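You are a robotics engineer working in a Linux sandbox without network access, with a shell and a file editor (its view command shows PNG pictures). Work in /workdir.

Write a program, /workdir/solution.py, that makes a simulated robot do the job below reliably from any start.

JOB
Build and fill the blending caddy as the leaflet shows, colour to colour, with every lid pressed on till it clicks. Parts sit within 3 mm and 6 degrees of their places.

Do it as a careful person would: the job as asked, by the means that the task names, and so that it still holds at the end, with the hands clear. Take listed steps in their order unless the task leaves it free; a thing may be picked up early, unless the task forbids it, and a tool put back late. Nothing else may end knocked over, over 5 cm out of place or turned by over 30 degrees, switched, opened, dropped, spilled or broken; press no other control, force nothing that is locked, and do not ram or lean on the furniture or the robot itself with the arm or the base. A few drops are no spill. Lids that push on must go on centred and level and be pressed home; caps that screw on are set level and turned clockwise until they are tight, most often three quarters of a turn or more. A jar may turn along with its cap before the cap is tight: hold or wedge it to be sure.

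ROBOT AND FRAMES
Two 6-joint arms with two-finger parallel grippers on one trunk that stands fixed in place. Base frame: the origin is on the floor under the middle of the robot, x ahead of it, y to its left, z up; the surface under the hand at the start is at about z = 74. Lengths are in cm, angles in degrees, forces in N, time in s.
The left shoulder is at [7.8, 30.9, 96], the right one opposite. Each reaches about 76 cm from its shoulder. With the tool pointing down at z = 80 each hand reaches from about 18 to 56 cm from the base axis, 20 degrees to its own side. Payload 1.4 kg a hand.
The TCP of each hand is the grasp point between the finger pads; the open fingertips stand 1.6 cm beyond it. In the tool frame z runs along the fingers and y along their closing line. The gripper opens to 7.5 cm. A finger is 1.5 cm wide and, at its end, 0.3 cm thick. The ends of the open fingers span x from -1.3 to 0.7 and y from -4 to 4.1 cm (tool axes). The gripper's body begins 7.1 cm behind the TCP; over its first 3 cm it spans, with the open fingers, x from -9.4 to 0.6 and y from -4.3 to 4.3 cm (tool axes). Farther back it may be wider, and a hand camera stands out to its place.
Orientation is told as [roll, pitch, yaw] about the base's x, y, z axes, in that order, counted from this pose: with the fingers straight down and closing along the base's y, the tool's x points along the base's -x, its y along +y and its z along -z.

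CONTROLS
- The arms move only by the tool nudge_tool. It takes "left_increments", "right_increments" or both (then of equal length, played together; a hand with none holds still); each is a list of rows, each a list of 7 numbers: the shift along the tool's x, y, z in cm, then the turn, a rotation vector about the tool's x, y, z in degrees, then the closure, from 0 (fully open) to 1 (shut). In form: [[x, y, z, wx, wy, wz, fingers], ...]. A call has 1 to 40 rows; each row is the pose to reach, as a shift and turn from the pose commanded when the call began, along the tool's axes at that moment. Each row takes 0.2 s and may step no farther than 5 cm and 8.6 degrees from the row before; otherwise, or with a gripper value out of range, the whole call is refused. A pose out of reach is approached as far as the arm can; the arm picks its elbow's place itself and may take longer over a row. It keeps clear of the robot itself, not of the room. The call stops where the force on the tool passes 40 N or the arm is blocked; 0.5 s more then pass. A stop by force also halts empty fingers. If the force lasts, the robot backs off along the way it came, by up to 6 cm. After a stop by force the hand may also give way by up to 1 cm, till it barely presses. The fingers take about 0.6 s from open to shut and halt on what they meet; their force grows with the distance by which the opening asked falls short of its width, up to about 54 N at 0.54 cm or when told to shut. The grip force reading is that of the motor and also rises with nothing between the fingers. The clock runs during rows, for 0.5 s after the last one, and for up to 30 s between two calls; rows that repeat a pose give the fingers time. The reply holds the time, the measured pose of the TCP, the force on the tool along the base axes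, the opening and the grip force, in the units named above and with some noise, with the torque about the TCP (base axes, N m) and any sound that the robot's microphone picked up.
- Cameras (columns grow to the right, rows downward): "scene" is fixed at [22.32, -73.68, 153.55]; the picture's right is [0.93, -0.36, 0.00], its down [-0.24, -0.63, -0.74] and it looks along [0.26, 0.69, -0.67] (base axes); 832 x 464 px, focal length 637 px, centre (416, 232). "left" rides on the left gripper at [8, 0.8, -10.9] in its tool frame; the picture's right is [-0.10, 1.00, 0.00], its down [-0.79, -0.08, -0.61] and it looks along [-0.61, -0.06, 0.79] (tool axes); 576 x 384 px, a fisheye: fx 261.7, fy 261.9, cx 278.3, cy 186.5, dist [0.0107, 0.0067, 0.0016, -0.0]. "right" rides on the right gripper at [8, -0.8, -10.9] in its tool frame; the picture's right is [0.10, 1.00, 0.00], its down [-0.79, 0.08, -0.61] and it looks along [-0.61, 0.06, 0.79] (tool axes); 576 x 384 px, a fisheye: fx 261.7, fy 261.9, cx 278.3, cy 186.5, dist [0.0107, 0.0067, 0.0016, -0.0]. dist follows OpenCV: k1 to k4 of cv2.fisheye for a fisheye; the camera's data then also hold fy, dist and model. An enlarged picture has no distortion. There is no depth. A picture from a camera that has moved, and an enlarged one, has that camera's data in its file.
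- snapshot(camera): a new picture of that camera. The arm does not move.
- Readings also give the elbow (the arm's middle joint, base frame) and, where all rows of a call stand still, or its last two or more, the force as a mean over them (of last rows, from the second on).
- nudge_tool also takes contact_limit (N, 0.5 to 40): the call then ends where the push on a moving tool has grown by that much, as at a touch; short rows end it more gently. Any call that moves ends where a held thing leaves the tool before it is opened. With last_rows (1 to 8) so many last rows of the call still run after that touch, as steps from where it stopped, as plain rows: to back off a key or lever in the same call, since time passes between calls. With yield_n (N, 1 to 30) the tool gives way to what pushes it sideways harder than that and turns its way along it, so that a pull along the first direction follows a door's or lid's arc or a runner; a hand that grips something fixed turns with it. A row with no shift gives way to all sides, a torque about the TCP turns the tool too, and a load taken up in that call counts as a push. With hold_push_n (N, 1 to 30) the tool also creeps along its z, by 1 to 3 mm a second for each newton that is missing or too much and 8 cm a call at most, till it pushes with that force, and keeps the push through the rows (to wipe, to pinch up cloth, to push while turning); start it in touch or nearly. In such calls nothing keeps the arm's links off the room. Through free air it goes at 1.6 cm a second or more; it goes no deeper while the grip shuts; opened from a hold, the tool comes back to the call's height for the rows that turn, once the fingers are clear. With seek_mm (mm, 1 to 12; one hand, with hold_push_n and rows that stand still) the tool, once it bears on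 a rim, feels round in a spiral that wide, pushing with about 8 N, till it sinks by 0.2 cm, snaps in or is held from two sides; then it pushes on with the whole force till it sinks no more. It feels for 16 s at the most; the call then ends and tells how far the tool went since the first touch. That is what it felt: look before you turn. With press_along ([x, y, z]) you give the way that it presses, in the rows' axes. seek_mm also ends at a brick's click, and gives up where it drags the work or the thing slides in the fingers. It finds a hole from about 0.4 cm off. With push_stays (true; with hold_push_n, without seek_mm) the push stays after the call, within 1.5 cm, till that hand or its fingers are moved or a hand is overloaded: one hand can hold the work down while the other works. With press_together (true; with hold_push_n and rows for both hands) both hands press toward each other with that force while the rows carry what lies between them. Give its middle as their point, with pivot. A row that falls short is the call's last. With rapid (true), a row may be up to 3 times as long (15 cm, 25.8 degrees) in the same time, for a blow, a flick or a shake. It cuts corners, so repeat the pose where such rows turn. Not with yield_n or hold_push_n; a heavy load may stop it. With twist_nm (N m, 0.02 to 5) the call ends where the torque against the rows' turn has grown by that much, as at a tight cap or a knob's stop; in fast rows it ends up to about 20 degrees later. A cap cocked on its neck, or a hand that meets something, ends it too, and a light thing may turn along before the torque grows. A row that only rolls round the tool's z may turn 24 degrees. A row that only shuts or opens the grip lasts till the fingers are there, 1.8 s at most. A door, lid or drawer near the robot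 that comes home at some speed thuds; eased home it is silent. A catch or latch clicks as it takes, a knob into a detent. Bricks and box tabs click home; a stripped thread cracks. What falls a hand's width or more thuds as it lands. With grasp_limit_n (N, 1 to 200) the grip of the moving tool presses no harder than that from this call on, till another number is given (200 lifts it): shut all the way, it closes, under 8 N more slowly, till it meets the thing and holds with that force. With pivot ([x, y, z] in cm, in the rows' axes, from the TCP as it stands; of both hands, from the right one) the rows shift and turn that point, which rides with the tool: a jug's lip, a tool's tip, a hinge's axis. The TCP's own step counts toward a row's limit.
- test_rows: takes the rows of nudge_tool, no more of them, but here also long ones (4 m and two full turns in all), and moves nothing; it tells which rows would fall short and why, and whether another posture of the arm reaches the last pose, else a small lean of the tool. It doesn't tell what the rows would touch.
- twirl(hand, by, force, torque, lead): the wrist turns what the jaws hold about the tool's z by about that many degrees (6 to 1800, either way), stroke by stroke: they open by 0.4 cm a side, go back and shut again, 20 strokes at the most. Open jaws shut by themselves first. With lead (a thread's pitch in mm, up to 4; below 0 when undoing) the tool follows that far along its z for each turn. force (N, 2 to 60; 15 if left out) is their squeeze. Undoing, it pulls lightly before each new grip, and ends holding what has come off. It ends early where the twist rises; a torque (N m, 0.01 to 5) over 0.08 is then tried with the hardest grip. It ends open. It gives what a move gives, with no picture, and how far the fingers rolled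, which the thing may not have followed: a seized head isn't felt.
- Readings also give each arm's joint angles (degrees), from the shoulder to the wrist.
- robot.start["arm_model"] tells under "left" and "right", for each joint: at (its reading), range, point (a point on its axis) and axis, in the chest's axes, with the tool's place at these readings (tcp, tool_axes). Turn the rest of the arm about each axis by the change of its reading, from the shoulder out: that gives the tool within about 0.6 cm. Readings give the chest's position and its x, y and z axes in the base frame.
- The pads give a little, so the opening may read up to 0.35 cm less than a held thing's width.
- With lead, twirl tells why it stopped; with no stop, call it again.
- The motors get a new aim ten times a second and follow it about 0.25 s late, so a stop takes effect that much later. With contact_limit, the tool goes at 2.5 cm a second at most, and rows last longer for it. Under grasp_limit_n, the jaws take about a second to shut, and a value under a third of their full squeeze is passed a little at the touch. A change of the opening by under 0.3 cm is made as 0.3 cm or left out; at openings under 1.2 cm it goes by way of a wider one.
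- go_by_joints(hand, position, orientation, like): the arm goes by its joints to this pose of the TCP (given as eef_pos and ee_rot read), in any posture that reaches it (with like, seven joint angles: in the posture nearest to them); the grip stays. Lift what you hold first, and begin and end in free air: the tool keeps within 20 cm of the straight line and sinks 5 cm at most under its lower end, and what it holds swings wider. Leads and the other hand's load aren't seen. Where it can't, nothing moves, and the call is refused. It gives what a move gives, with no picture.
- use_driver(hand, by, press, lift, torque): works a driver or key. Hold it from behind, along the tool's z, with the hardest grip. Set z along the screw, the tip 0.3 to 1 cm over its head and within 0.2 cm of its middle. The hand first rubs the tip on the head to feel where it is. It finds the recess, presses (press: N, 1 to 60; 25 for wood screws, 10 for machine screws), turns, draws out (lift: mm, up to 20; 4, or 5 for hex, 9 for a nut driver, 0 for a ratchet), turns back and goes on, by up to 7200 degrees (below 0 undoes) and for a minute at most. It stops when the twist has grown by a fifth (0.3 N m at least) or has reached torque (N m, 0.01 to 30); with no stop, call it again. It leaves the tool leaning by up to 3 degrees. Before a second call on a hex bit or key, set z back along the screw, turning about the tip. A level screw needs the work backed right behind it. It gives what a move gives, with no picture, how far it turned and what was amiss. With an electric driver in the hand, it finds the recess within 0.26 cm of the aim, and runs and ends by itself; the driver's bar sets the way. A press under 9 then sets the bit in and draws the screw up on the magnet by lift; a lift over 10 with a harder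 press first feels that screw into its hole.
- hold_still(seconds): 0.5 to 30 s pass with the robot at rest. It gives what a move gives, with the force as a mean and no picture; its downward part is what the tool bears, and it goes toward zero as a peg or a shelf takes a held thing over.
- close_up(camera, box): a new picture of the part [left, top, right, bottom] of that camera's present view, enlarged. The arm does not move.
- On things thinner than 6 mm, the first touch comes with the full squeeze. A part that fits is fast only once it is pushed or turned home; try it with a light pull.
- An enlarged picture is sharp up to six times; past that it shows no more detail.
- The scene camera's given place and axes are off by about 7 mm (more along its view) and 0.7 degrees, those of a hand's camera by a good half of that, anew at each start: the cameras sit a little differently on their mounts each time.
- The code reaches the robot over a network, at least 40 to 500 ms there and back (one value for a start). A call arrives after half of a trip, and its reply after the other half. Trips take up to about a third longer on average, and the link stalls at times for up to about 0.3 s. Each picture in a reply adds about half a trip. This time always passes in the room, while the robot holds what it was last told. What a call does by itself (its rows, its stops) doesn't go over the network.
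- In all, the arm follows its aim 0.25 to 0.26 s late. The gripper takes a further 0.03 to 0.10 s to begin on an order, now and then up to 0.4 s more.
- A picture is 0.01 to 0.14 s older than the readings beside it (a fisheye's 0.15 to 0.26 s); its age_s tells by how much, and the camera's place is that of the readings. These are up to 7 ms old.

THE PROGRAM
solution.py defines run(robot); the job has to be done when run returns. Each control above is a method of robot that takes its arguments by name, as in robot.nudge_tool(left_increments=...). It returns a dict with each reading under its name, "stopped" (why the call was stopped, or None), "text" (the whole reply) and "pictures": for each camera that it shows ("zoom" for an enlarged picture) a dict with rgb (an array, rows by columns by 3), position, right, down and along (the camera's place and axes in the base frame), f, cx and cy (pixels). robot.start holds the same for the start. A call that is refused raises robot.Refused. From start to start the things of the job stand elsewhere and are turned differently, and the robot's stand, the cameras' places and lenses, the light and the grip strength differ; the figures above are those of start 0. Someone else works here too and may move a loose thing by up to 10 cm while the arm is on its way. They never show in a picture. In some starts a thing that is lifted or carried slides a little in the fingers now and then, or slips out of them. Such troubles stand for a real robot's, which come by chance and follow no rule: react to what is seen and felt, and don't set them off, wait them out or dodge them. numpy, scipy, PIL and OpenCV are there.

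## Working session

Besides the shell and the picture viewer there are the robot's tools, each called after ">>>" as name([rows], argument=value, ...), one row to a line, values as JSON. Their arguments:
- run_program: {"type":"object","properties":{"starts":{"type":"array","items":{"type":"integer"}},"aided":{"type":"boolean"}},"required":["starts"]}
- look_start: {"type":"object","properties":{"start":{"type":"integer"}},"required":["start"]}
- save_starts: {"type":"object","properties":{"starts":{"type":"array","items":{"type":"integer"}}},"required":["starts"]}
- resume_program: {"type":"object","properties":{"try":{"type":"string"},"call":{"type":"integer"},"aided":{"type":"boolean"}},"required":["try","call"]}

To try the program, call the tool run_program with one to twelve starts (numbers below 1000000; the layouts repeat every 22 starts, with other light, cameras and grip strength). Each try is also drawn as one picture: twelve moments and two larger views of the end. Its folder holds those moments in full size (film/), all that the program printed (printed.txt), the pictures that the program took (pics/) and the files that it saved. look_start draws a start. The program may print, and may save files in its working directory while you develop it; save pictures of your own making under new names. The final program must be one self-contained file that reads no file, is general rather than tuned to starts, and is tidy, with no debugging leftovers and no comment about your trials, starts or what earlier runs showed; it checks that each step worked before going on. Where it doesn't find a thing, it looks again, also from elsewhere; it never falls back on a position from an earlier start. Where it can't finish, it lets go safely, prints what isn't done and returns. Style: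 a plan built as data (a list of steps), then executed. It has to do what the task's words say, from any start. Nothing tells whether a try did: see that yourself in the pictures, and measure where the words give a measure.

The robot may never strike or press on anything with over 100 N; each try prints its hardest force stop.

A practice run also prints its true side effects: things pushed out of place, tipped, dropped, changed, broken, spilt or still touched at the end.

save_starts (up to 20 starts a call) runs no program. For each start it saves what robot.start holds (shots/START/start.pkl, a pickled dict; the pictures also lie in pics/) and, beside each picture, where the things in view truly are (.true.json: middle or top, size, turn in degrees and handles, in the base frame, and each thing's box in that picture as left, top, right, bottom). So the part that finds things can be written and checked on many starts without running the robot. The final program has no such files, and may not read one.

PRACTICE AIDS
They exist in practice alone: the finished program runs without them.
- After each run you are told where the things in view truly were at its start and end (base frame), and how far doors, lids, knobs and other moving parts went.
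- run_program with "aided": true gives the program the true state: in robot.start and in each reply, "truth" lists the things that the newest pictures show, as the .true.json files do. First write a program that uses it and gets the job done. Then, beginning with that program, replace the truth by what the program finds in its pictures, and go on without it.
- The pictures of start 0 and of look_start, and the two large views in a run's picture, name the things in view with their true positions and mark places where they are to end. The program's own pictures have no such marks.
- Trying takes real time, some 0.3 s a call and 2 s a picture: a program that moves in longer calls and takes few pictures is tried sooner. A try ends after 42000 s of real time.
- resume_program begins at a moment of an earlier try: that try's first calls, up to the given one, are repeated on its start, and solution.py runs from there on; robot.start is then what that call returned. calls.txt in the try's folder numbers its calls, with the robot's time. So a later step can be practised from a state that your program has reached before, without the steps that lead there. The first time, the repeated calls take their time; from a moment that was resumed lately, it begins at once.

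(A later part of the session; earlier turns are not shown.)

```bash
cd /workdir; ls; ls runs | tail -20; md5sum solution.py bak/*.py; wc -l src/*; cat dev/final.sh dev/mk.sh
```

```text
bak
dev
pics
runs
shots
solution.py
src
start0
030_start66
030_start69
030_start70
030_start73
030_start74
030_start76
030_start77
030_start78
030_start79
030_start80
030_start81
030_start82
032_start74
033_start74
034_start74
035_start74
036_start45
036_start69
036_start77
036_start82
a7d77dacaafe5fc396408fc5dd259210  solution.py
74cef33c7e44a452e36a76a8bb0df1c5  bak/solution_021.py
4be8a5d97c71f72699e8cfca86de820b  bak/solution_026.py
5cef904681bee9a26dcd7a2d523050d8  bak/solution_030.py
    28 src/00_head.py
   134 src/10_geometry.py
   140 src/20_shapes.py
   246 src/30_vision.py
    47 src/40_chain.py
    47 src/45_hand.py
   142 src/50_arm.py
   181 src/55_parts.py
   284 src/60_scene.py
   281 src/70_planner.py
   241 src/75_hands.py
   284 src/80_builder.py
    43 src/90_plan.py
  2098 total
#!/bin/bash
cd /workdir; cat src/*.py > solution.py; python -c "import ast;ast.parse(open('solution.py').read())"; md5sum solution.py; wc -l solution.py
#!/bin/bash
# mk.sh [extra python line(s)]
cd /workdir; cat src/*.py dev/hook.py | python -c "
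import sys
s=sys.stdin.read(); k='(plain.T * trust) @ plain)\n'; assert s.count(k)==1
print(s.replace(k,k+'        result.debug = (index, pixels + normals * place[rows, pick][:, None], normals, trust, hits / weights)\n'))" > solution.py; echo "$1" >> solution.py; python -c "
import ast;ast.parse(open('solution.py').read())"
```

```bash
cd /workdir; cat src/00_head.py src/10_geometry.py src/20_shapes.py
```

```text
"""Builds and fills the blending caddy.

Every part is located by fitting its outline to enlarged hand-camera pictures,
carried to its place, lined up with it by eye and then eased home.
Lengths are in cm, angles in radians unless they pass through rad() or deg().
"""
import contextlib
import functools
import itertools
import math
from dataclasses import dataclass, field, replace

import cv2
import numpy as np
from scipy.optimize import least_squares
from scipy.spatial import ConvexHull
from scipy.spatial.transform import Rotation

rad, deg, norm = np.radians, np.degrees, np.linalg.norm
X, Y, Z = np.eye(3)
TABLE = 74.0
COLOURS = ("pink", "orange", "yellow", "teal", "purple")


class Trouble(Exception):
    """A step did not go as it should."""


# ---------------------------------------------------------------- geometry

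def rot(vector):
    return cv2.Rodrigues(np.asarray(vector, float))[0]


def rotvec(R):
    return Rotation.from_matrix(R).as_rotvec()


def pose(R=None, p=(0, 0, 0)):
    T = np.eye(4)
    T[:3, 3] = p
    if R is not None:
        T[:3, :3] = R
    return T


def shift(p):
    return pose(None, p)


def flat(x, y, z, yaw):
    return pose(rot(Z * yaw), (x, y, z))


def inv(T):
    return pose(T[:3, :3].T, -T[:3, :3].T @ T[:3, 3])


def apply(T, points):
    return np.asarray(points, float) @ T[:3, :3].T + T[:3, 3]


def unit(v):
    return v / np.maximum(norm(v, axis=-1, keepdims=True), 1e-12)


def wrap(angle):
    return (angle + math.pi) % (2 * math.pi) - math.pi


def yaw_of(T):
    return math.atan2(T[1, 0] - T[0, 1], T[0, 0] + T[1, 1])


def tilt_of(T):
    return math.acos(np.clip(T[2, 2], -1, 1))


def moved(T, step):
    """T shifted by step[:3] and turned about its own origin by step[3:], in outer axes."""
    return pose(rot(step[3:]) @ T[:3, :3], T[:3, 3] + step[:3])


def between(A, B):
    """The step that moved() needs to take A to B."""
    return np.r_[B[:3, 3] - A[:3, 3], rotvec(B[:3, :3] @ A[:3, :3].T)]


def apart(A, B):
    """How much two poses of a part differ, with turns counted as the way of a point 8 cm off."""
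    return norm(between(A, B) * (1, 1, 1, 8, 8, 8))


def turned(T, turn, about):
    R = rot(turn)
    return pose(R, about - R @ about) @ T


def spread(across, height, tilt, yaw):
    """Standard deviations of a pose, as the columns of a matrix; the two angles are given in degrees."""
    return np.diag([across, across, height, rad(tilt), rad(tilt), rad(yaw)])


def hinged(axes, lever):
    """Unit steps of a pose along three axes and about them, where its origin is this far from their crossing."""
    return np.block([[axes, np.cross(axes.T, lever).T], [np.zeros((3, 3)), axes]])


def raised(T, height):
    return shift(Z * height) @ T


def levelled(T, height):
    return flat(T[0, 3], T[1, 3], height, yaw_of(T))


def hull(points):
    """A convex solid as rows (normal, offset) with normal . x + offset <= 0 inside."""
    return np.unique(np.round(ConvexHull(points).equations, 6), axis=0)


def corners(size, centre=(0, 0, 0)):
    return np.array(list(itertools.product((-0.5, 0.5), repeat=3))) * size + centre


def skin(vertices, spacing):
    """Points on the edges between the vertices of a small convex body."""
    points = [vertices]
    for a, b in itertools.combinations(vertices, 2):
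        points.append(np.linspace(a, b, int(norm(b - a) / spacing) + 2)[1:-1])
    return np.vstack(points)


def placed(solids, T):
    return [np.c_[s[:, :3] @ T[:3, :3].T, s[:, 3] - s[:, :3] @ T[:3, :3].T @ T[:3, 3]] for s in solids]


def outside(points, solid):
    """How far each point lies outside the solid (below zero: inside)."""
    return (solid[:, :3] @ points.T + solid[:, 3:]).max(0)


def clearance(points, solids):
    planes, firsts = np.vstack(solids), np.cumsum([0] + [len(solid) for solid in solids[:-1]])
    return float(np.maximum.reduceat(planes[:, :3] @ points.T + planes[:, 3:], firsts).min())


def hidden(eye, points, solids, grow):
    """Which points lie behind one of the solids, each grown by a margin."""
    rays = points - eye
    end = 1 - max(0.05, 3 * grow) / norm(rays, axis=1)
    result = np.zeros(len(points), bool)
    for solid in solids:
        slope = rays @ solid[:, :3].T
        slope[np.abs(slope) < 1e-9] = 1e-9
        t = (grow - solid[:, :3] @ eye - solid[:, 3]) / slope
        enter = np.maximum(np.where(slope < 0, t, -1e9).max(1), 0)
        leave = np.where(slope > 0, t, 1e9).min(1)
        result |= (enter < leave) & (enter < end)
    return result


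# ---------------------------------------------------------------- shapes

STUFFS = COLOURS + ("wood", "mat", "dark", "light", "any")
CORNER, PAINT, ROUND = range(3)


class Shape:
    """A rigid thing as edge samples to find in pictures and convex solids that hide and block."""

    def __init__(self, spacing=0.2):
        self.spacing = spacing
        self.rows = []
        self.solids = []
        self.vertices = []
        self.tints = []

    def add(self, point, along, a, b, kind, stuff, radius=0.0, weight=1.0):
        """CORNER: faces a and b meet. PAINT: the stuff on face a ends towards b. ROUND: a flank."""
        self.rows.append([*point, *along, *a, *b, kind, STUFFS.index(stuff), radius, weight])

    def line(self, start, end, *rest, **options):
        start, end = np.asarray(start, float), np.asarray(end, float)
        count = max(2, int(norm(end - start) / self.spacing + 0.3))
        for t in (np.arange(count) + 1) / (count + 1):
            self.add(start + t * (end - start), unit(end - start), *rest, **options)

    def solid(self, points):
        self.solids.append(hull(points))
        self.vertices.append(np.asarray(points, float))

    def sides(self, centre, size):
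        """(start, end, outward) of the four sides of a level rectangle."""
        for out, along in ((X, Y), (-X, Y), (Y, X), (-Y, X)):
            half = np.r_[size[:2], 0] / 2
            middle = np.asarray(centre, float) + out * half
            yield middle - along * half, middle + along * half, out

    def patch(self, centre, size, stuff, face=Z, weight=1.0):
        for start, end, out in self.sides(centre, size):
            self.line(start, end, face, out, PAINT, stuff, weight=weight)

    def seam(self, centre, size, stuff, weight=1.0):
        """The line where the walls of a block end on what lies under it."""
        for start, end, out in self.sides(centre, size):
            self.line(start, end, out, -Z, PAINT, stuff, weight=weight)

    def block(self, centre, size, stuff, radius=0.0, foot=True, weight=1.0):
        centre, core = np.asarray(centre, float), np.asarray(size, float) - 2 * radius
        options = dict(radius=radius, weight=weight)
        for face in (Z, -Z) if foot else (Z,):
            for start, end, out in self.sides(centre + face * core / 2, core):
                self.line(start, end, face, out, CORNER, stuff, **options)
        for a, b in itertools.product((X, -X), (Y, -Y)):
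            post = centre + (a + b) * core / 2
            self.line(post - Z * core / 2, post + Z * core / 2, a, b, CORNER, stuff, **options)
        self.solid(corners(core + 1.0 * radius, centre))

    def around(self, centre, radius):
        """(point, tangent, outward) round a level circle."""
        count = 4 * int(1.6 * radius / self.spacing + 1.3)
        for angle in np.arange(count) * 2 * math.pi / count:
            out = np.array([math.cos(angle), math.sin(angle), 0])
            yield centre + radius * out, np.cross(Z, out), out

    def disc(self, centre, radius, stuff, face=Z, sign=1):
        for point, along, out in self.around(np.asarray(centre, float), radius):
            self.add(point, along, face, sign * out, PAINT, stuff)

    def flank(self, low, high, stuff):
        """Both outlines of an upright cone between two (height, radius) pairs."""
        count = max(2, int((high[0] - low[0]) / self.spacing + 0.3))
        slope = (high[1] - low[1]) / (high[0] - low[0])
        for t in (np.arange(count) + 0.5) / count:
            height, radius = np.add(low, t * np.subtract(high, low))
            for along in (Z, -Z):
                self.add(Z * height, along, Z * slope, Z, ROUND, stuff, radius=radius)

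    def drum(self, low, high, radius, stuff, faces):
        for face in faces:
            for point, along, out in self.around(Z * (high if face is Z else low), radius):
                self.add(point, along, face, out, CORNER, stuff)
        self.flank((low, radius), (high, radius), stuff)
        self.column(low, high, radius)

    def column(self, low, high, radius):
        ring = [rot(Z * k * math.pi / 8) @ X * radius for k in range(16)]
        self.solid([p + Z * height for p in ring for height in (low, high)])

    def done(self, stuff=None):
        """The stuff, if any, is that of the first solid, by which the thing is searched for."""
        self.tints += [(stuff, self.vertices[0])] if stuff else []
        self.rows = np.array(self.rows).reshape(-1, 16)
        self.points = np.vstack([skin(v, max(1.0, np.ptp(v) / 15)) if len(v) == 8 else v for v in self.vertices]
                                or [self.rows[:, :3]])
        return self

    def outline(self, eye):
        """The edges as seen from eye: point, tangent, outward, stuff, weight, crease, facing."""
        P, D, A, B = (self.rows[:, k:k + 3] for k in (0, 3, 6, 9))
        kind, stuff, radius, weight = self.rows[:, 12:].T
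        sight = unit(eye - P)
        a, b = (A * sight).sum(1), (B * sight).sum(1)
        side = unit(np.cross(D, sight))
        corner, paint, curved = kind == CORNER, kind == PAINT, kind == ROUND
        crease = corner & (a > 0) & (b > 0)
        side *= np.where(corner & ((side * (A + B)).sum(1) < 0), -1, 1)[:, None]
        out = np.where(paint[:, None], B, side)
        bulge = np.where(crease[:, None], unit(A + B), side)
        # The outline of a cone lies a little round its flank when it is seen aslant.
        lean = np.where(curved, np.clip(a / np.maximum(np.sqrt(1 - np.minimum(b * b, 1)), 1e-3), -2, 2), 0)
        toward = unit(sight - b[:, None] * B)
        bulge = bulge * np.sqrt(np.maximum(1 - lean ** 2, 0))[:, None] + toward * lean[:, None]
        D = np.where(curved[:, None], unit(Z + A[:, 2:] * bulge), D)
        facing = np.select([paint, curved], [a > 0.15, np.abs(lean) < 0.8], np.maximum(a, b) > 0)
        facing &= ~(crease & ((np.minimum(a, b) < 0.2) | (radius > 0)))
        weight = weight * np.where(crease, 0.3, 1)
        return P + radius[:, None] * bulge, D, out, stuff.astype(int), weight, crease, facing


def joined(pairs):
    """One shape made of several, each given with its pose."""
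    whole = Shape()
    whole.rows = np.vstack([np.c_[apply(T, shape.rows[:, :3]), (shape.rows[:, 3:12].reshape(-1, 3) @ T[:3, :3].T)
                                  .reshape(-1, 9), shape.rows[:, 12:]] for shape, T in pairs])
    whole.points = np.vstack([apply(T, shape.points) for shape, T in pairs])
    whole.solids = [solid for shape, T in pairs for solid in placed(shape.solids, T)]
    return whole


def box(size, centre=(0, 0, 0)):
    shape = Shape()
    shape.solid(corners(size, centre))
    return shape.done()


def room(fixed, moving, T):
    """The clearance between one shape and another that is at the pose T."""
    return min(clearance(apply(T, moving.points), fixed.solids), clearance(apply(inv(T), fixed.points), moving.solids))
```

```bash
cd /workdir; cat src/30_vision.py src/40_chain.py src/45_hand.py
```

```text
# ---------------------------------------------------------------- pictures

# Hue in degrees, its tolerance, and the range of saturation of each coloured stuff.
TINTS = {"pink": (334, 16, 0.36, 1.1), "orange": (24, 9, 0.68, 1.1), "yellow": (49, 9, 0.66, 1.1),
         "teal": (184, 12, 0.40, 1.1), "purple": (268, 20, 0.36, 1.1), "wood": (33, 11, 0.28, 0.74),
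         "mat": (158, 16, 0.10, 0.46)}


def likeness(hsv, stuff, pale=1.0):
    """From 0 to 1: how much these colours look like the stuff, paled by glare or not."""
    hue, tolerance, least, most = TINTS[stuff]
    least = least * np.minimum(pale, np.clip(1.8 - 1.6 * hsv[..., 2], 0.65, 1))
    off = np.abs((hsv[..., 0] - hue + 180) % 360 - 180)
    return (np.clip(2 - off / tolerance, 0, 1) * np.clip((hsv[..., 1] - least) / 0.1 + 0.7, 0, 1)
            * np.clip((most - hsv[..., 1]) / 0.1 + 0.7, 0, 1) * np.clip(hsv[..., 2] / 0.04 - 1, 0, 1))


def camera_pose(picture):
    u, _, v = np.linalg.svd(np.array([picture["right"], picture["down"], picture["along"]], float).T)
    return pose(u @ v, picture["position"])


def white_of(rgb):
    """The colour of the bare table in a picture that shows much of it."""
    pixels = cv2.blur(rgb.astype(np.float32) / 255, (5, 5))[::4, ::4].reshape(-1, 3)
    white = np.ones(3)
    for limit in (0.3, 0.12, 0.08):
        even = pixels / white
        plain = pixels[np.ptp(even, axis=1) < limit * even.max(1)]
        if len(plain) < 50:
            break
        light = plain.mean(1)
        white = np.median(plain[light >= np.percentile(light, 65)], axis=0)
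    return white


class View:
    """An undistorted picture, with the pose of its camera and the solids that ride with the camera."""

    def __init__(self, picture, white):
        self.T, self.eye, self.covers = camera_pose(picture), np.array(picture["position"]), []
        self.f, self.centre = picture["f"], np.array([picture["cx"], picture["cy"]]) - 0.5
        image = picture["rgb"].astype(np.float32) * (0.7 / 255 / white).astype(np.float32)
        self.image = cv2.GaussianBlur(image, (0, 0), 0.8)
        self.size, self.masks = np.array(image.shape[1::-1]), {}

    def project(self, points):
        p = (np.asarray(points, float) - self.eye) @ self.T[:3, :3]
        return p[..., :2] / np.maximum(p[..., 2:], 1e-2) * self.f + self.centre

    def sample(self, pixels):
        pixels = np.clip(pixels, -9, 9999).astype(np.float32)
        return cv2.remap(self.image, pixels[..., 0], pixels[..., 1], cv2.INTER_LINEAR,
                         borderMode=cv2.BORDER_REPLICATE)

    def colours(self, points):
        """Hue, saturation and value at a grid of points."""
        return cv2.cvtColor(self.sample(self.project(points)), cv2.COLOR_RGB2HSV)

    def shows(self, points, solids=(), margin=4):
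        """Which points are in the picture and not behind the hand or one of the solids."""
        points = np.atleast_2d(points)
        pixels = self.project(points)
        seen = ((pixels > margin) & (pixels < self.size - margin)).all(1)
        index = np.flatnonzero(seen)
        seen[index] = ~hidden(self.eye, points[index], [*self.covers, *solids], 0.04)
        return seen

    def mask(self, stuff):
        """For each pixel, how much it looks like the stuff."""
        if stuff not in self.masks:
            hsv = cv2.cvtColor(cv2.GaussianBlur(self.image, (0, 0), 0.8), cv2.COLOR_RGB2HSV)
            self.masks[stuff] = np.pad(likeness(hsv, stuff)[1:-1, 1:-1], 1).astype(np.float32)
        return self.masks[stuff]

    def ink(self):
        """For each pixel: above zero on print, below zero on plain paper, and zero on the dark hand."""
        light = cv2.blur(self.image.min(2), (5, 5))
        paper = cv2.dilate(light, np.ones((35, 35)))
        ink = (np.clip((0.9 - light / (paper + 1e-3)) / 0.2, 0, 1) - 0.4) * (light > 0.15) * (paper > 0.45)
        return np.pad(ink[1:-1, 1:-1], 1)

    def lookup(self, mask, points):
        u, v = np.moveaxis(np.clip(self.project(points) + 0.5, 0, self.size - 1).astype(int), -1, 0)
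        return mask[v, u]


@dataclass
class Fit:
    """A fitted pose, the share of its visible edges that were found, and their number."""
    T: np.ndarray
    share: float = 0.0
    count: float = 0.0
    information: np.ndarray = field(default_factory=lambda: np.zeros((6, 6)))

    def good(self, share=0.6, count=25):
        return self.share >= share and self.count >= count


def merit(found):
    """A fit's share, made smaller where it rests on few edges."""
    return found.share * found.count / (found.count + 25 * found.share + 1e-9)


def evidence(found):
    """By how much the edges that a fit has found outweigh those that it has missed."""
    return found.count * max(0, 2 - 1 / (found.share + 1e-9))


def edge_table(view, pixels, normals, stuffs, creases, reach, glare):
    """Along each normal: where the edges are and how much each looks like the one expected.

    An edge between the wrong colours keeps the share of its strength that is put down to glare.
    """
    steps = np.arange(-reach - 3, reach + 4)
    line = pixels[:, None] + steps[None, :, None] * normals[:, None]
    across = normals[:, None, ::-1] * (2, -2)
    profile = (view.sample(line - across) + view.sample(line) + view.sample(line + across)) / 3
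    slope = norm(profile[:, 4:-2] - profile[:, 2:-4], axis=2)
    before = norm(profile[:, 3:-3] - profile[:, 1:-5], axis=2)
    after = norm(profile[:, 5:-1] - profile[:, 3:-3], axis=2)
    peak = (slope > before) & (slope >= after)
    place = steps[3:-3] + np.where(peak, 0.5 * (before - after) / np.minimum(before - 2 * slope + after, -1e-9), 0)
    strength = np.clip((slope / (profile[:, 3:-3].mean(2) + 0.15) - 0.035) / 0.12, 0, 1) * peak
    hsv, match = cv2.cvtColor(cv2.blur(profile, (3, 1)), cv2.COLOR_RGB2HSV), np.ones_like(strength)
    for index in np.unique(stuffs):
        rows, stuff = stuffs == index, STUFFS[index]
        inner, outer = hsv[rows, :-6], hsv[rows, 6:]
        if stuff in TINTS:
            inner, outer = likeness(inner, stuff, 0.6), likeness(outer, stuff, 0.6)
            match[rows] = np.where(creases[rows, None], inner * outer, inner * (1 - 0.5 * outer))
        elif stuff == "dark":
            match[rows] = inner[..., 2] < outer[..., 2]
        elif stuff == "light":
            match[rows] = inner[..., 1] < outer[..., 1] - 0.12
    return place, strength * np.maximum(match, glare)


def visible_edges(view, shape, T, solids):
    eye = apply(inv(T), view.eye)
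    P, D, out, stuffs, weights, creases, seen = shape.outline(eye)
    index = np.flatnonzero(seen)
    index = index[~hidden(eye, P[index], shape.solids, -0.01)]
    index = index[view.shows(apply(T, P[index]), solids)]
    points = apply(T, P[index])
    pixels = view.project(points)
    tangents = unit(view.project(points + 0.01 * D[index] @ T[:3, :3].T) - pixels)
    normals = tangents[:, ::-1] * (1, -1)
    outward = view.project(points + 0.01 * out[index] @ T[:3, :3].T) - pixels
    normals *= np.where((normals * outward).sum(1) < 0, -1, 1)[:, None]
    return index, points, pixels, normals, stuffs[index], weights[index], creases[index]


def edge_jacobian(view, points, normals, origin):
    """How far each edge moves along its normal, in pixels, per step of the pose."""
    p = (points - view.eye) @ view.T[:3, :3]
    g = np.c_[normals, -(normals * p[:, :2]).sum(1) / p[:, 2]] * view.f / p[:, 2:] @ view.T[:3, :3].T
    return np.c_[g, np.cross(points - origin, g)]


def best_step(J, weights, strength, centre, size, blur):
    """The step, in standard deviations, that puts most edges on edges, by a narrowing random search."""
    reach = strength.shape[1] // 2
    table = np.zeros_like(strength, np.float32)
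    for offset in range(-int(2 * blur), int(2 * blur) + 1):
        np.maximum(table, np.roll(strength, offset, 1) * math.exp(-0.5 * (offset / blur) ** 2), out=table)
    table[:, [0, -1]] = 0
    table *= weights[:, None]
    rows, random = np.arange(len(J)), np.random.default_rng(len(J))
    steps = random.normal(size=(1500, 6)) * np.linspace(0, 1.2 * size, 1500)[:, None]
    for _ in range(5):
        score = table[rows, np.clip(np.rint(steps @ J.T).astype(int) + reach, 0, 2 * reach)].sum(1)
        score = score / weights.sum() - 0.003 * (((steps - centre) / size) ** 2).sum(1)
        best = steps[np.argsort(-score)[:24]]
        parents = best[np.minimum(random.integers(24, size=300), random.integers(24, size=300))]
        mixed = best[random.integers(24, size=300)] - best[random.integers(24, size=300)]
        steps = np.vstack([best, parents + 0.5 * mixed + 0.06 * size * random.normal(size=(300, 6))])
    return best[0]


def fit(view, shape, guess, sigma, solids=(), search=True, glare=0.0):
    """The pose near the guess at which the shape's edges lie on those of the picture."""
    T, result = guess, Fit(guess)
    for stage in range(0 if search else 2, 5):
        index, points, pixels, normals, stuffs, weights, creases = visible_edges(view, shape, T, solids)
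        if len(index) < 10:
            return Fit(guess)
        plain = edge_jacobian(view, points, normals, T[:3, 3])
        J, centre = plain @ sigma, np.linalg.solve(sigma, between(T, guess))
        wander = np.median(norm(J, axis=1))
        reach = int(np.clip(wander * (3, 1.2, 0, 0, 0)[stage], (8, 8, 7, 4, 4)[stage], 90))
        place, strength = edge_table(view, pixels, normals, stuffs, creases, reach, glare)
        step, rows = np.zeros(6), np.arange(len(J))
        scale = (np.clip(wander / 5, 1.5, 5), np.clip(wander / 10, 1.2, 3), 1.5, 0.8, 0.6)[stage]
        if stage < 2:
            few = slice(None, None, 1 + len(J) // 220)
            step = best_step(J[few], weights[few], strength[few], centre, (1, 0.4)[stage], scale)
        for _ in range(5):
            miss = place - (J @ step)[:, None]
            pick = (strength * np.exp(-miss ** 2 / (8 * scale ** 2))).argmax(1)
            miss, found = miss[rows, pick], strength[rows, pick]
            trust = weights * found / (1 + (miss / scale) ** 2) ** 2 / (2 * scale) ** 2
            step = step + np.linalg.solve((J.T * trust) @ J + np.eye(6), J.T @ (trust * miss) + centre - step)
        T = moved(T, sigma @ step)
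        near = np.clip(0.045 * view.f / norm(points - view.eye, axis=1), 1.3, 3.5)
        hits = weights * np.minimum(2.5 * found, 1) * (np.abs(miss) < near)
        result = Fit(T, hits.sum() / weights.sum(), hits.sum(), (plain.T * trust) @ plain)
    return result


def marks_of(shape, rest):
    """For each tint of a resting shape: points that should show it, and points beside it that should not."""
    random, marks = np.random.default_rng(0), []
    for stuff, vertices in shape.tints:
        vertices = apply(rest, vertices)
        points = random.uniform(vertices.min(0) - (1, 1, 0), vertices.max(0) + (1, 1, 0), (1500, 3))
        rim = cv2.convexHull(vertices[:, :2].astype(np.float32))
        away = np.array([-cv2.pointPolygonTest(rim, (x, y), True) for x, y, _ in points])
        count = 40 // len(shape.tints)
        inner = points[(away < -0.1) & (outside(points, hull(vertices)) < 0)]
        marks.append((stuff, inner[:count], points[(away > 0.3) & (away < 0.9)][:count]))
    return marks


def candidates(view, shape, rest, spots, count, solids=()):
    """The likeliest poses of a shape that lies as in rest, turned any way, on one of the spots."""
    marks = marks_of(shape, rest)
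    anchor = marks[0][1].mean(0)
    cells = np.c_[spots[:, :2], np.full(len(spots), anchor[2])]
    cells = cells[view.lookup(cv2.dilate(view.mask(marks[0][0]), np.ones((5, 5))), cells) > 0.6]
    cells = cells[view.shows(cells, solids)]
    yaws = rad(np.arange(0, 360, 5) if np.ptp(shape.points[:, 0]) > 10 else np.arange(0, 180, 15))
    scores = np.zeros((len(cells), len(yaws)))
    for (k, yaw), (stuff, inner, outer) in itertools.product(enumerate(yaws), marks):
        for points, sign in ((inner, 1), (outer, -1)):
            shown = view.lookup(view.mask(stuff), cells[:, None] + (points - anchor) @ rot(Z * yaw).T)
            scores[:, k] += sign * shown.mean(1) / len(marks)
    found = []
    while len(found) < count and scores.size and scores.max() > 0.2:
        cell, k = np.unravel_index(scores.argmax(), scores.shape)
        found.append(pose(rot(Z * yaws[k]), cells[cell]) @ shift(-anchor) @ rest)
        scores[norm(cells - cells[cell], axis=1) < 2.2] = 0
    return found


# ---------------------------------------------------------------- kinematics

# Joints: azimuth, shoulder, elbow, wrist pitch, wrist yaw, roll.
SHOULDER, UPPER_ARM, FOREARM, CRANK, WRIST = 2.0, 26.4, 25.225, rad(13.76), 7.4
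WRIST_TO_TCP = np.array([4.4, 0, 16.63])
LOWEST, HIGHEST = rad([-140, -88, 2, -88, -88, -118]), rad([140, 118, 175, 88, 88, 118])
LEAST_BEND = rad(9)
DOWN = np.diag([-1.0, 1.0, -1.0])


def chain(root, q):
    """The tool's pose, and a point on and the direction of each joint's axis."""
    out = np.array([math.cos(q[0]), math.sin(q[0]), 0])
    across = np.array([-out[1], out[0], 0])
    pitch = q[1] + q[2] + q[3]
    points = [root, root + SHOULDER * out]
    for length, angle in ((UPPER_ARM, q[1]), (FOREARM, q[1] + q[2] - CRANK), (WRIST, pitch)):
        points.append(points[-1] + length * (math.sin(angle) * out + math.cos(angle) * Z))
    wrist = rot(Z * q[0]) @ rot(Y * pitch)
    R = wrist @ rot(X * q[4]) @ rot(Z * q[5])
    axes = [Z, across, across, across, wrist[:, 0], R[:, 2]]
    return pose(R, points[-1] + R @ WRIST_TO_TCP), np.array(points + points[-1:]), np.array(axes)


def jacobian(root, q):
    T, points, axes = chain(root, q)
    return np.vstack([np.cross(axes, T[:3, 3] - points).T, axes.T])


def solve(root, T):
    """The joints for a pose of the tool; out of reach, the elbow comes out straight."""
    x, y, z = T[:3, 3] - T[:3, :3] @ WRIST_TO_TCP - root
    azimuth = math.atan2(y, x)
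    M = rot(-Z * azimuth) @ T[:3, :3]
    pitch = math.atan2(M[0, 2], M[2, 2]) % (2 * math.pi)
    r, z = math.hypot(x, y) - SHOULDER - WRIST * math.sin(pitch), z - WRIST * math.cos(pitch)
    bend = math.acos(max(-1, min(1, (r * r + z * z - UPPER_ARM ** 2 - FOREARM ** 2) / (2 * UPPER_ARM * FOREARM))))
    shoulder = math.atan2(r, z) - math.atan2(FOREARM * math.sin(bend), UPPER_ARM + FOREARM * math.cos(bend))
    return np.array([azimuth, shoulder, bend + CRANK, pitch - shoulder - bend - CRANK,
                     -math.asin(max(-1, min(1, M[1, 2]))), math.atan2(M[1, 0], M[1, 1])])


def slack(q):
    """How far the joints stay from their stops, and the arm from its full stretch."""
    return min((q - LOWEST).min(), (HIGHEST - q).min(), (q[2] - CRANK - LEAST_BEND) / 3)


# ---------------------------------------------------------------- the hand

OPEN = 7.5
# Cuts through a finger: z, back x, front x, thickness.
FINGER = ((1.6, -0.55, 0.65, 0.25), (-1.2, -3.1, 0.65, 0.72), (-3.4, -5.0, 0.65, 1.6), (-5.3, -9.4, 0.65, 2.35),
          (-6.9, -9.4, 0.65, 2.35))
FINGERTIP = np.array([(-0.55, 0, 1.6), (0.65, 0, 1.6)])
BETWEEN_PADS = np.array([(x, 0, z) for x in (-0.55, 0, 0.65) for z in (0, 0.8, 1.6)])
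# Where the robot keeps its hands from going: its stand and the mounts of its shoulders.
TRUNK = [hull(corners((35, 120, 60), (0, 0, 57)))] + [hull(corners((40, 14, 24), (0, y, 90))) for y in (-31, 31)]


@functools.lru_cache(256)
def hand_shape(gap):
    """The hand in the tool's frame. Its solids leave out the camera, whose view they block."""
    cuts = [np.array([(x, gap / 2 + y, z) for x in (back, front) for y in (0, thick)])
            for z, back, front, thick in FINGER]
    pieces = [np.vstack(pair) * (1, side, 1) for pair in zip(cuts, cuts[1:]) for side in (1, -1)]
    pieces += [corners((10.2, 8.8, 3), (-4.4, 0, -7.9)), corners((7.6, 5.8, 12), (-5.4, 0, -15))]
    shape = Shape()
    for piece in pieces:
        shape.solid(piece)
    shape.done()
    camera = [corners((3.2, 4.6, 3.2), (8.5, 0, -11.8)), corners((8, 1, 1), (3, 0, -12))]
    points = [skin(piece, 0.7 if k < 2 else 2.5) for k, piece in enumerate(pieces + camera)]
    shape.points = np.unique(np.vstack(points).round(2), axis=0)
    return shape


def fingers_shape(gap):
    """The outline of the fingers as the hand's own camera sees it."""
    shape, face = Shape(0.15), unit(X - Z)
    edges = (((0.70, 2.06, -4.5), (0.66, 0.80, -1.4), Y), ((0.62, 0.70, -0.8), (0.65, 0.27, 1.45), Y),
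             ((-0.52, -0.025, 1.4), (-3.75, 0.12, -2.5), -Y), ((0.6, 0.02, 1.44), (0.6, 0.18, 1.44), Z))
    for mirror in np.array([(1, 1, 1), (1, -1, 1)]):
        for start, end, out in edges:
            shape.line((start + Y * gap / 2) * mirror, (end + Y * gap / 2) * mirror, face, out * mirror,
                       PAINT, "dark", weight=4 if out is Z else 1)
    return shape.done()


def pinch(tips, yaw, pitch, bite):
    """The tool's pose with the fingertips reaching down to a point and gripping the stretch above it."""
    T = pose(rot(Z * yaw) @ rot(Y * pitch) @ DOWN, tips) @ shift((-0.05, 0, bite / 2 - 1.6))
    return raised(T, tips[2] - apply(T, FINGERTIP)[:, 2].min())
```

```bash
cd /workdir; cat src/50_arm.py src/55_parts.py
```

```text
# ---------------------------------------------------------------- the arms

REST = rad([35, 0, 100, 70, 0, 0])
STIFFNESS = np.array([400, 400, 450, 27, 27, 27])  # N m per radian


class Arm:
    """One arm with its camera. Poses are true ones: the readings corrected by what the camera has seen."""

    def __init__(self, robot, side):
        self.robot, self.side = robot, side
        self.sign = 1 if side == "left" else -1
        self.root = np.add(robot.start["arm_model"][side]["point"][0], robot.start["chest position"])
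        self.root[2] += robot.start["arm_model"][side]["point"][1][2] - robot.start["arm_model"][side]["point"][0][2]
        self.lens = robot.start["pictures"][side]
        self.offsets, self.mount, self.mount_share, self.white = np.zeros(6), np.eye(4), 0.0, None
        self.closure, self.heard = 0.0, ""
        self.read(robot.start)
        self.camera = inv(self.as_read) @ camera_pose(self.lens)
        self.aim = self.q.copy()

    def read(self, reply):
        self.reply = reply
        angles = reply[self.side + "_ee_rot"]
        self.as_read = pose(Rotation.from_euler("xyz", angles, degrees=True).as_matrix() @ DOWN,
                            reply[self.side + "_eef_pos"])
        self.q = solve(self.root, self.as_read)
        self.gap = reply[self.side + "_finger_gap"]
        self.force = np.array(reply.get(self.side + "_mean force", reply[self.side + "_wrist_force"]))
        self.heard += "".join(line for line in reply["text"].splitlines() if line.startswith("heard"))

    def pose_at(self, q):
        return chain(self.root, q + self.offsets)[0]

    @property
    def T(self):
        return self.pose_at(self.q)

    def joints(self, T):
        return solve(self.root, T) - self.offsets

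    def posture(self, q):
        """A posture that is told for the left arm, mirrored for the right one."""
        return q * (self.sign, 1, 1, 1, self.sign, self.sign)

    def play(self, path, **options):
        """Sends joint aims, one for each row."""
        for first in range(0, len(path), 40):
            back = inv(chain(self.root, self.aim)[0])
            steps = [back @ chain(self.root, q)[0] for q in path[first:first + 40]]
            rows = [[*map(float, np.r_[S[:3, 3], deg(rotvec(S[:3, :3])), self.closure])] for S in steps]
            try:
                reply = self.robot.nudge_tool(**{self.side + "_increments": rows}, **options)
            except self.robot.Refused as refusal:
                raise Trouble(f"a move was refused: {refusal}") from None
            self.read(reply)
            self.aim = np.array(path[first:first + 40][-1])
            if reply["stopped"] or "out of reach" in reply["text"]:
                self.aim = self.q.copy()
                raise Trouble(reply["stopped"] or "a pose is out of reach")

    def ramp(self, start, end, pace):
        """Rows from one posture to another, eased at both ends; pace is the longest step in cm."""
        poses = [chain(self.root, q)[0] for q in np.linspace(start, end, 9)]
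        steps = np.array([between(a, b) for a, b in zip(poses, poses[1:])])
        length = 8 * max(norm(steps[:, :3], axis=1).max() / pace, norm(steps[:, 3:], axis=1).max() / rad(7.5))
        speeds = np.minimum(1, 0.4 * (1 + np.minimum(*[np.arange(int(length) + 3)[::k] for k in (1, -1)])))
        return list(start + np.outer(np.cumsum(speeds) / speeds.sum(), end - start))

    def swing(self, postures, pace=3.5, rest=2):
        path = []
        for q in postures:
            path += self.ramp(path[-1] if path else self.aim, q, pace)
        self.play(path + path[-1:] * rest)

    def glide(self, T, pace=0.8, rest=3, lead=1.0, **options):
        """A straight move, which keeps this much of the lead that the aim has over the joints."""
        start, step, ahead = self.T, between(self.T, T), self.aim - self.q
        count = int(max(norm(step[:3]) / pace, norm(step[3:]) / rad(4), abs(1 - lead) * norm(ahead) / rad(4))) + 1
        path = [self.joints(moved(start, step * t)) + ahead * (1 + (lead - 1) * t)
                for t in np.arange(1, count + 1) / count]
        self.play(path + path[-1:] * rest, **options)

    def settle(self, T, point, tolerance, tries=4):
        """Works off what friction leaves, until a point of the tool is that close to where T has it."""
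        for _ in range(tries):
            step = between(self.T @ shift(point), T @ shift(point))
            if norm(step * (1, 1, 0.5, 3, 3, 3)) < tolerance:
                break
            aim = self.aim + 0.8 * (self.joints(T) - self.q)
            if np.abs(aim - self.q).max() > rad(10):
                raise Trouble("the arm does not follow its aim")
            self.play([aim] * 3)

    def approach(self, T, point, tolerance, tries=4, lead=1.0):
        """A short and exact move among the things, which ends at any touch."""
        if apart(self.T, T) > 8:
            raise Trouble("the hand is too far from where it is to go")
        self.glide(T, lead=lead, contact_limit=22)
        self.settle(T, point, tolerance, tries)

    def open_to(self, gap):
        self.closure = float(np.clip(1 - gap / OPEN, 0, 1))
        self.play([self.aim] * 4)

    def grip(self, width, squeeze):
        self.closure = 1.0
        self.play([self.aim] * 7, grasp_limit_n=squeeze)
        if not -0.4 < self.gap - width < 0.3:
            raise Trouble(f"the fingers stopped at {self.gap:.1f} cm instead of {width:.1f}")

    def torques(self, q, force):
        """What the joints bear, in N m, while the fingertips exert this force."""
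        lever = 1.6 * self.pose_at(q)[:3, 2]
        return jacobian(self.root, q).T @ np.r_[force, np.cross(lever, force)] / 100

    def look(self, points):
        """An enlarged picture from the hand's camera that holds these points."""
        rays = unit(apply(inv(self.T @ self.mount @ self.camera), np.atleast_2d(points)))
        pixels = unit(rays[:, :2]) * np.arccos(rays[:, 2:]) * self.lens["f"] + (self.lens["cx"], self.lens["cy"])
        size = np.array(self.lens["rgb"].shape[1::-1])
        low, high = np.clip(pixels.min(0), 0, size), np.clip(pixels.max(0), 0, size)
        half = np.clip((high - low).max() / 2 + 8, 48, 170)
        middle = np.clip((low + high) / 2, half, size - half)
        return self.enlarge(np.r_[middle - half, middle + half])

    def enlarge(self, box):
        picture = self.robot.close_up(camera=self.side, box=[int(round(edge)) for edge in box])["pictures"]["zoom"]
        if self.white is None:
            self.white = white_of(picture["rgb"])
        view = View(picture, self.white)
        view.q, view.gap, view.held_at = self.q.copy(), self.gap, inv(self.as_read) @ camera_pose(picture)
        return self.place(view)

    def place(self, view):
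        """Puts the view's camera where the present calibration says that it was."""
        tool = self.pose_at(view.q)
        view.T = tool @ self.mount @ view.held_at
        view.eye, view.covers = view.T[:3, 3], placed(hand_shape(round(view.gap, 1)).solids, tool)
        return view


# ---------------------------------------------------------------- the parts

# The base's origin is the middle of its top; that of every other part is the middle of its foot.
MAT, BASE_TOP = TABLE + 0.9, TABLE + 2.0
PITCH, POCKET_ROW, SLOT_ROW, SLOT_X = 4.2, -2.9, 3.3, 11.2
POCKET_DEPTH, SLOT_DEPTH, CUBE_BODY, SHOULDER_HEIGHT, HANDLE = 0.6, 1.3, 1.4, 7.6, 5.37
COLUMNS = {colour: (k - 2) * PITCH for k, colour in enumerate(COLOURS)}


def base_shape():
    shape = Shape(0.3)
    shape.block((0, 0, -1), (25.2, 13, 2), "any", foot=False, weight=0.3)
    for colour in sorted(COLUMNS, key=lambda colour: abs(COLUMNS[colour])):
        label = (COLUMNS[colour], -5.54, 0.03)
        shape.patch((COLUMNS[colour], POCKET_ROW, 0), (3.43, 3.43), "dark")
        shape.patch(label, (3, 1.2), colour)
        shape.tints.append((colour, corners((3, 1.2, 0.06), label)))
    for x in (-SLOT_X, SLOT_X):
        shape.patch((x, SLOT_ROW, 0), (1.085, 4.485), "dark")
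    return shape.done()


def cube_shape(colour):
    shape = Shape(0.14)
    shape.block((0, 0, 0.7), (3.3, 3.3, 1.4), colour, radius=0.16)
    shape.block((0, 0, 1.5), (2.71, 2.71, 0.6), "dark", radius=0.085, foot=False)
    shape.seam((0, 0, 1.4), (2.71, 2.71), "dark")
    shape.block((0, 0, 1.89), (2.39, 2.39, 0.38), colour, radius=0.06, foot=False)
    shape.seam((0, 0, 1.8), (2.39, 2.39), colour)
    return shape.done(colour)


def lid_shape(colour):
    shape = Shape(0.14)
    shape.block((0, 0, 0.55), (3.3, 3.3, 1.1), colour, radius=0.07)
    shape.disc((0, 0, 1.125), 1.054, "light")
    shape.disc((0, 0, 1.125), 0.742, "light", sign=-1)
    return shape.done(colour)


def upright_shape():
    shape = Shape(0.18)
    shape.block((0, 0, 3.8), (0.98, 4.39, 7.6), "wood")
    shape.block((0, 0, 8.2), (0.98, 1.98, 1.2), "wood", foot=False)
    return shape.done("wood")


def rail_shape():
    shape = Shape(0.25)
    shape.block((0, 0, 0.5), (24.8, 4.19, 1.0), "wood")
    for face, z in ((Z, 1), (-Z, 0)):
        for x in COLUMNS.values():
            shape.disc((x, 0, z), 0.845, "any", face)
        for x in (-SLOT_X, SLOT_X):
            shape.patch((x, 0, z), (1.15, 2.1), "any", face)
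    return shape.done("wood")


def blender_shape(colour):
    shape = Shape(0.14)
    shape.drum(6.9, 7.5, 1.26, colour, (Z,))
    shape.drum(HANDLE, 6.9, 1.3, "wood", (-Z,))
    for point, along, out in shape.around(Z * 6.9, 1.26):
        shape.add(point, along, out, -Z, PAINT, colour)
    for point, along, out in shape.around(Z * 0.02, 0.36):
        shape.add(point, along, -Z, out, CORNER, "dark")
    for low, high in (((1.0, 0.7), (2.3, 0.68)), ((2.3, 0.68), (3.6, 0.6)), ((3.6, 0.6), (4.4, 0.66))):
        shape.flank(low, high, "dark")
    shape.column(0.6, HANDLE, 0.59)
    shape.column(0, 0.6, 0.36)
    return shape.done(colour)


@dataclass(frozen=True)
class Pinch:
    """A place to grip a part: the middle of the stretch that is gripped, and the line along which the fingers close."""
    middle: np.ndarray
    across: np.ndarray
    width: float
    bite: float
    cost: float = 0.0


@dataclass(frozen=True, eq=False)
class Kind:
    """How a sort of part is handled."""
    turns: int      # the number of ways round that it fits
    entry: float    # the height above its place at which it first meets the caddy
    home: float     # the height below which it has surely gone in
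    play: float     # how far to the side of its place it may seem to be when it sits there
    foot: float     # the height of its foot where it is laid out
    pinches: list
    squeeze: float  # newtons
    rests: tuple    # for each way that it can be put on the table: its turn from upright, in degrees about x and y


def flatwise(height):
    """Pinches of top and foot, for a part that stands on its edge."""
    return [Pinch(np.array((0, 1.2, height / 2)), across, height, 0.9, 10) for across in (Z, -Z)]


ANY_FACE = ((0, 0), (0, 90), (0, 180))
BOARD_PINCHES = [Pinch(Z * height, across, width, 2.0, 6.4 - height) for height in (6.4, 3.8, 1.3)
                 for across, width in ((X, 0.98), (Y, 4.39))]
CUBE = Kind(4, POCKET_DEPTH, 0.33, 0.28, MAT, [Pinch(Z * 1.0, Y, 3.3, 0.8), *flatwise(2.05)], 25, ANY_FACE)
LID = Kind(4, 0.68, 0.37, 0.28, MAT, [Pinch(Z * 0.67, Y, 3.3, 0.9), *flatwise(1.1)], 25, ANY_FACE)
UPRIGHT = Kind(2, SLOT_DEPTH, 0.7, 0.28, MAT, BOARD_PINCHES, 35, ((0, 0), (0, 90), (90, 0)))
RAIL = Kind(2, 1.2, 0.2, 0.28, MAT + 0.8, [Pinch(Z * 0.5, Y, 4.19, 1.2), *flatwise(1.0)], 45,
            ((0, 0), (45, 0), (90, 0)))
BLENDER = Kind(16, HANDLE, 3, 0.4, MAT + 1.4, [Pinch(Z * 6.55, Y, 2.6, 1.6), Pinch(Z * 1.8, Y, 1.35, 1.2, 4.5)], 20,
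               ((0, 82), (0, 55), (0, 180)))


@dataclass(eq=False)
class Part:
    """A part, its seat in the base's frame, what bears it there, and where it is: loose, in a hand or on the base."""
    name: str
    kind: Kind
    shape: Shape
    seat: np.ndarray
    support: str = ""
    local: np.ndarray = None
    carrier: object = None
    last: np.ndarray = None  # where it was when it went missing
    regrips: int = 0         # how often it has been laid down on its way
    fast: bool = False       # it has been seen to sit in its place, and a lid has clicked
    fumbles: list = field(default_factory=list)  # poses of the tool at which a hand did not get hold of it

    @property
    def T(self):
        return self.local if self.carrier is None else self.carrier.T @ self.local

    def put(self, T, carrier=None):
        self.local, self.carrier = T if carrier is None else inv(carrier.T) @ T, carrier

    def lose(self):
        self.last, self.fast = self.middle, False
        self.put(None)

    @property
    def centre(self):
        return self.shape.vertices[0].mean(0)

    @property
    def middle(self):
        return apply(self.T, self.centre)

    def surroundings(self, margin):
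        """The corners of a box that is larger than the part by a margin."""
        low, high = self.shape.points.min(0), self.shape.points.max(0)
        return apply(self.T, corners(high - low + 2 * margin * np.array((1, 1, 0.3)), (low + high) / 2))

    def touches(self, points, T):
        """Which points are in or right beside the part when it is at T."""
        return np.min([outside(points, solid) for solid in placed(self.shape.solids, T)], axis=0) < 0.25

    def resting(self, R):
        """Its pose when turned by R, with its middle over the origin and its lowest point level with it."""
        T = pose(R) @ shift(-self.centre)
        return raised(T, -apply(T, self.shape.points)[:, 2].min())

    def rests(self):
        return [self.resting(rot(rad((*angles, 0)))) for angles in self.kind.rests]


def kit():
    """The parts that go on the base."""
    rail_height = SHOULDER_HEIGHT - SLOT_DEPTH
    for colour, x in COLUMNS.items():
        yield Part(f"{colour} cube", CUBE, cube_shape(colour), shift((x, POCKET_ROW, -POCKET_DEPTH)))
    for colour, x in COLUMNS.items():
        yield Part(f"{colour} lid", LID, lid_shape(colour), shift((x, POCKET_ROW, CUBE_BODY - POCKET_DEPTH)),
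                   f"{colour} cube")
    for name, x in (("first upright", -SLOT_X), ("second upright", SLOT_X)):
        yield Part(name, UPRIGHT, upright_shape(), shift((x, SLOT_ROW, -SLOT_DEPTH)))
    yield Part("rail", RAIL, rail_shape(), shift((0, SLOT_ROW, rail_height)))
    for colour, x in COLUMNS.items():
        yield Part(f"{colour} blender", BLENDER, blender_shape(colour), shift((x, SLOT_ROW, rail_height + 1 - HANDLE)),
                   "rail")
```

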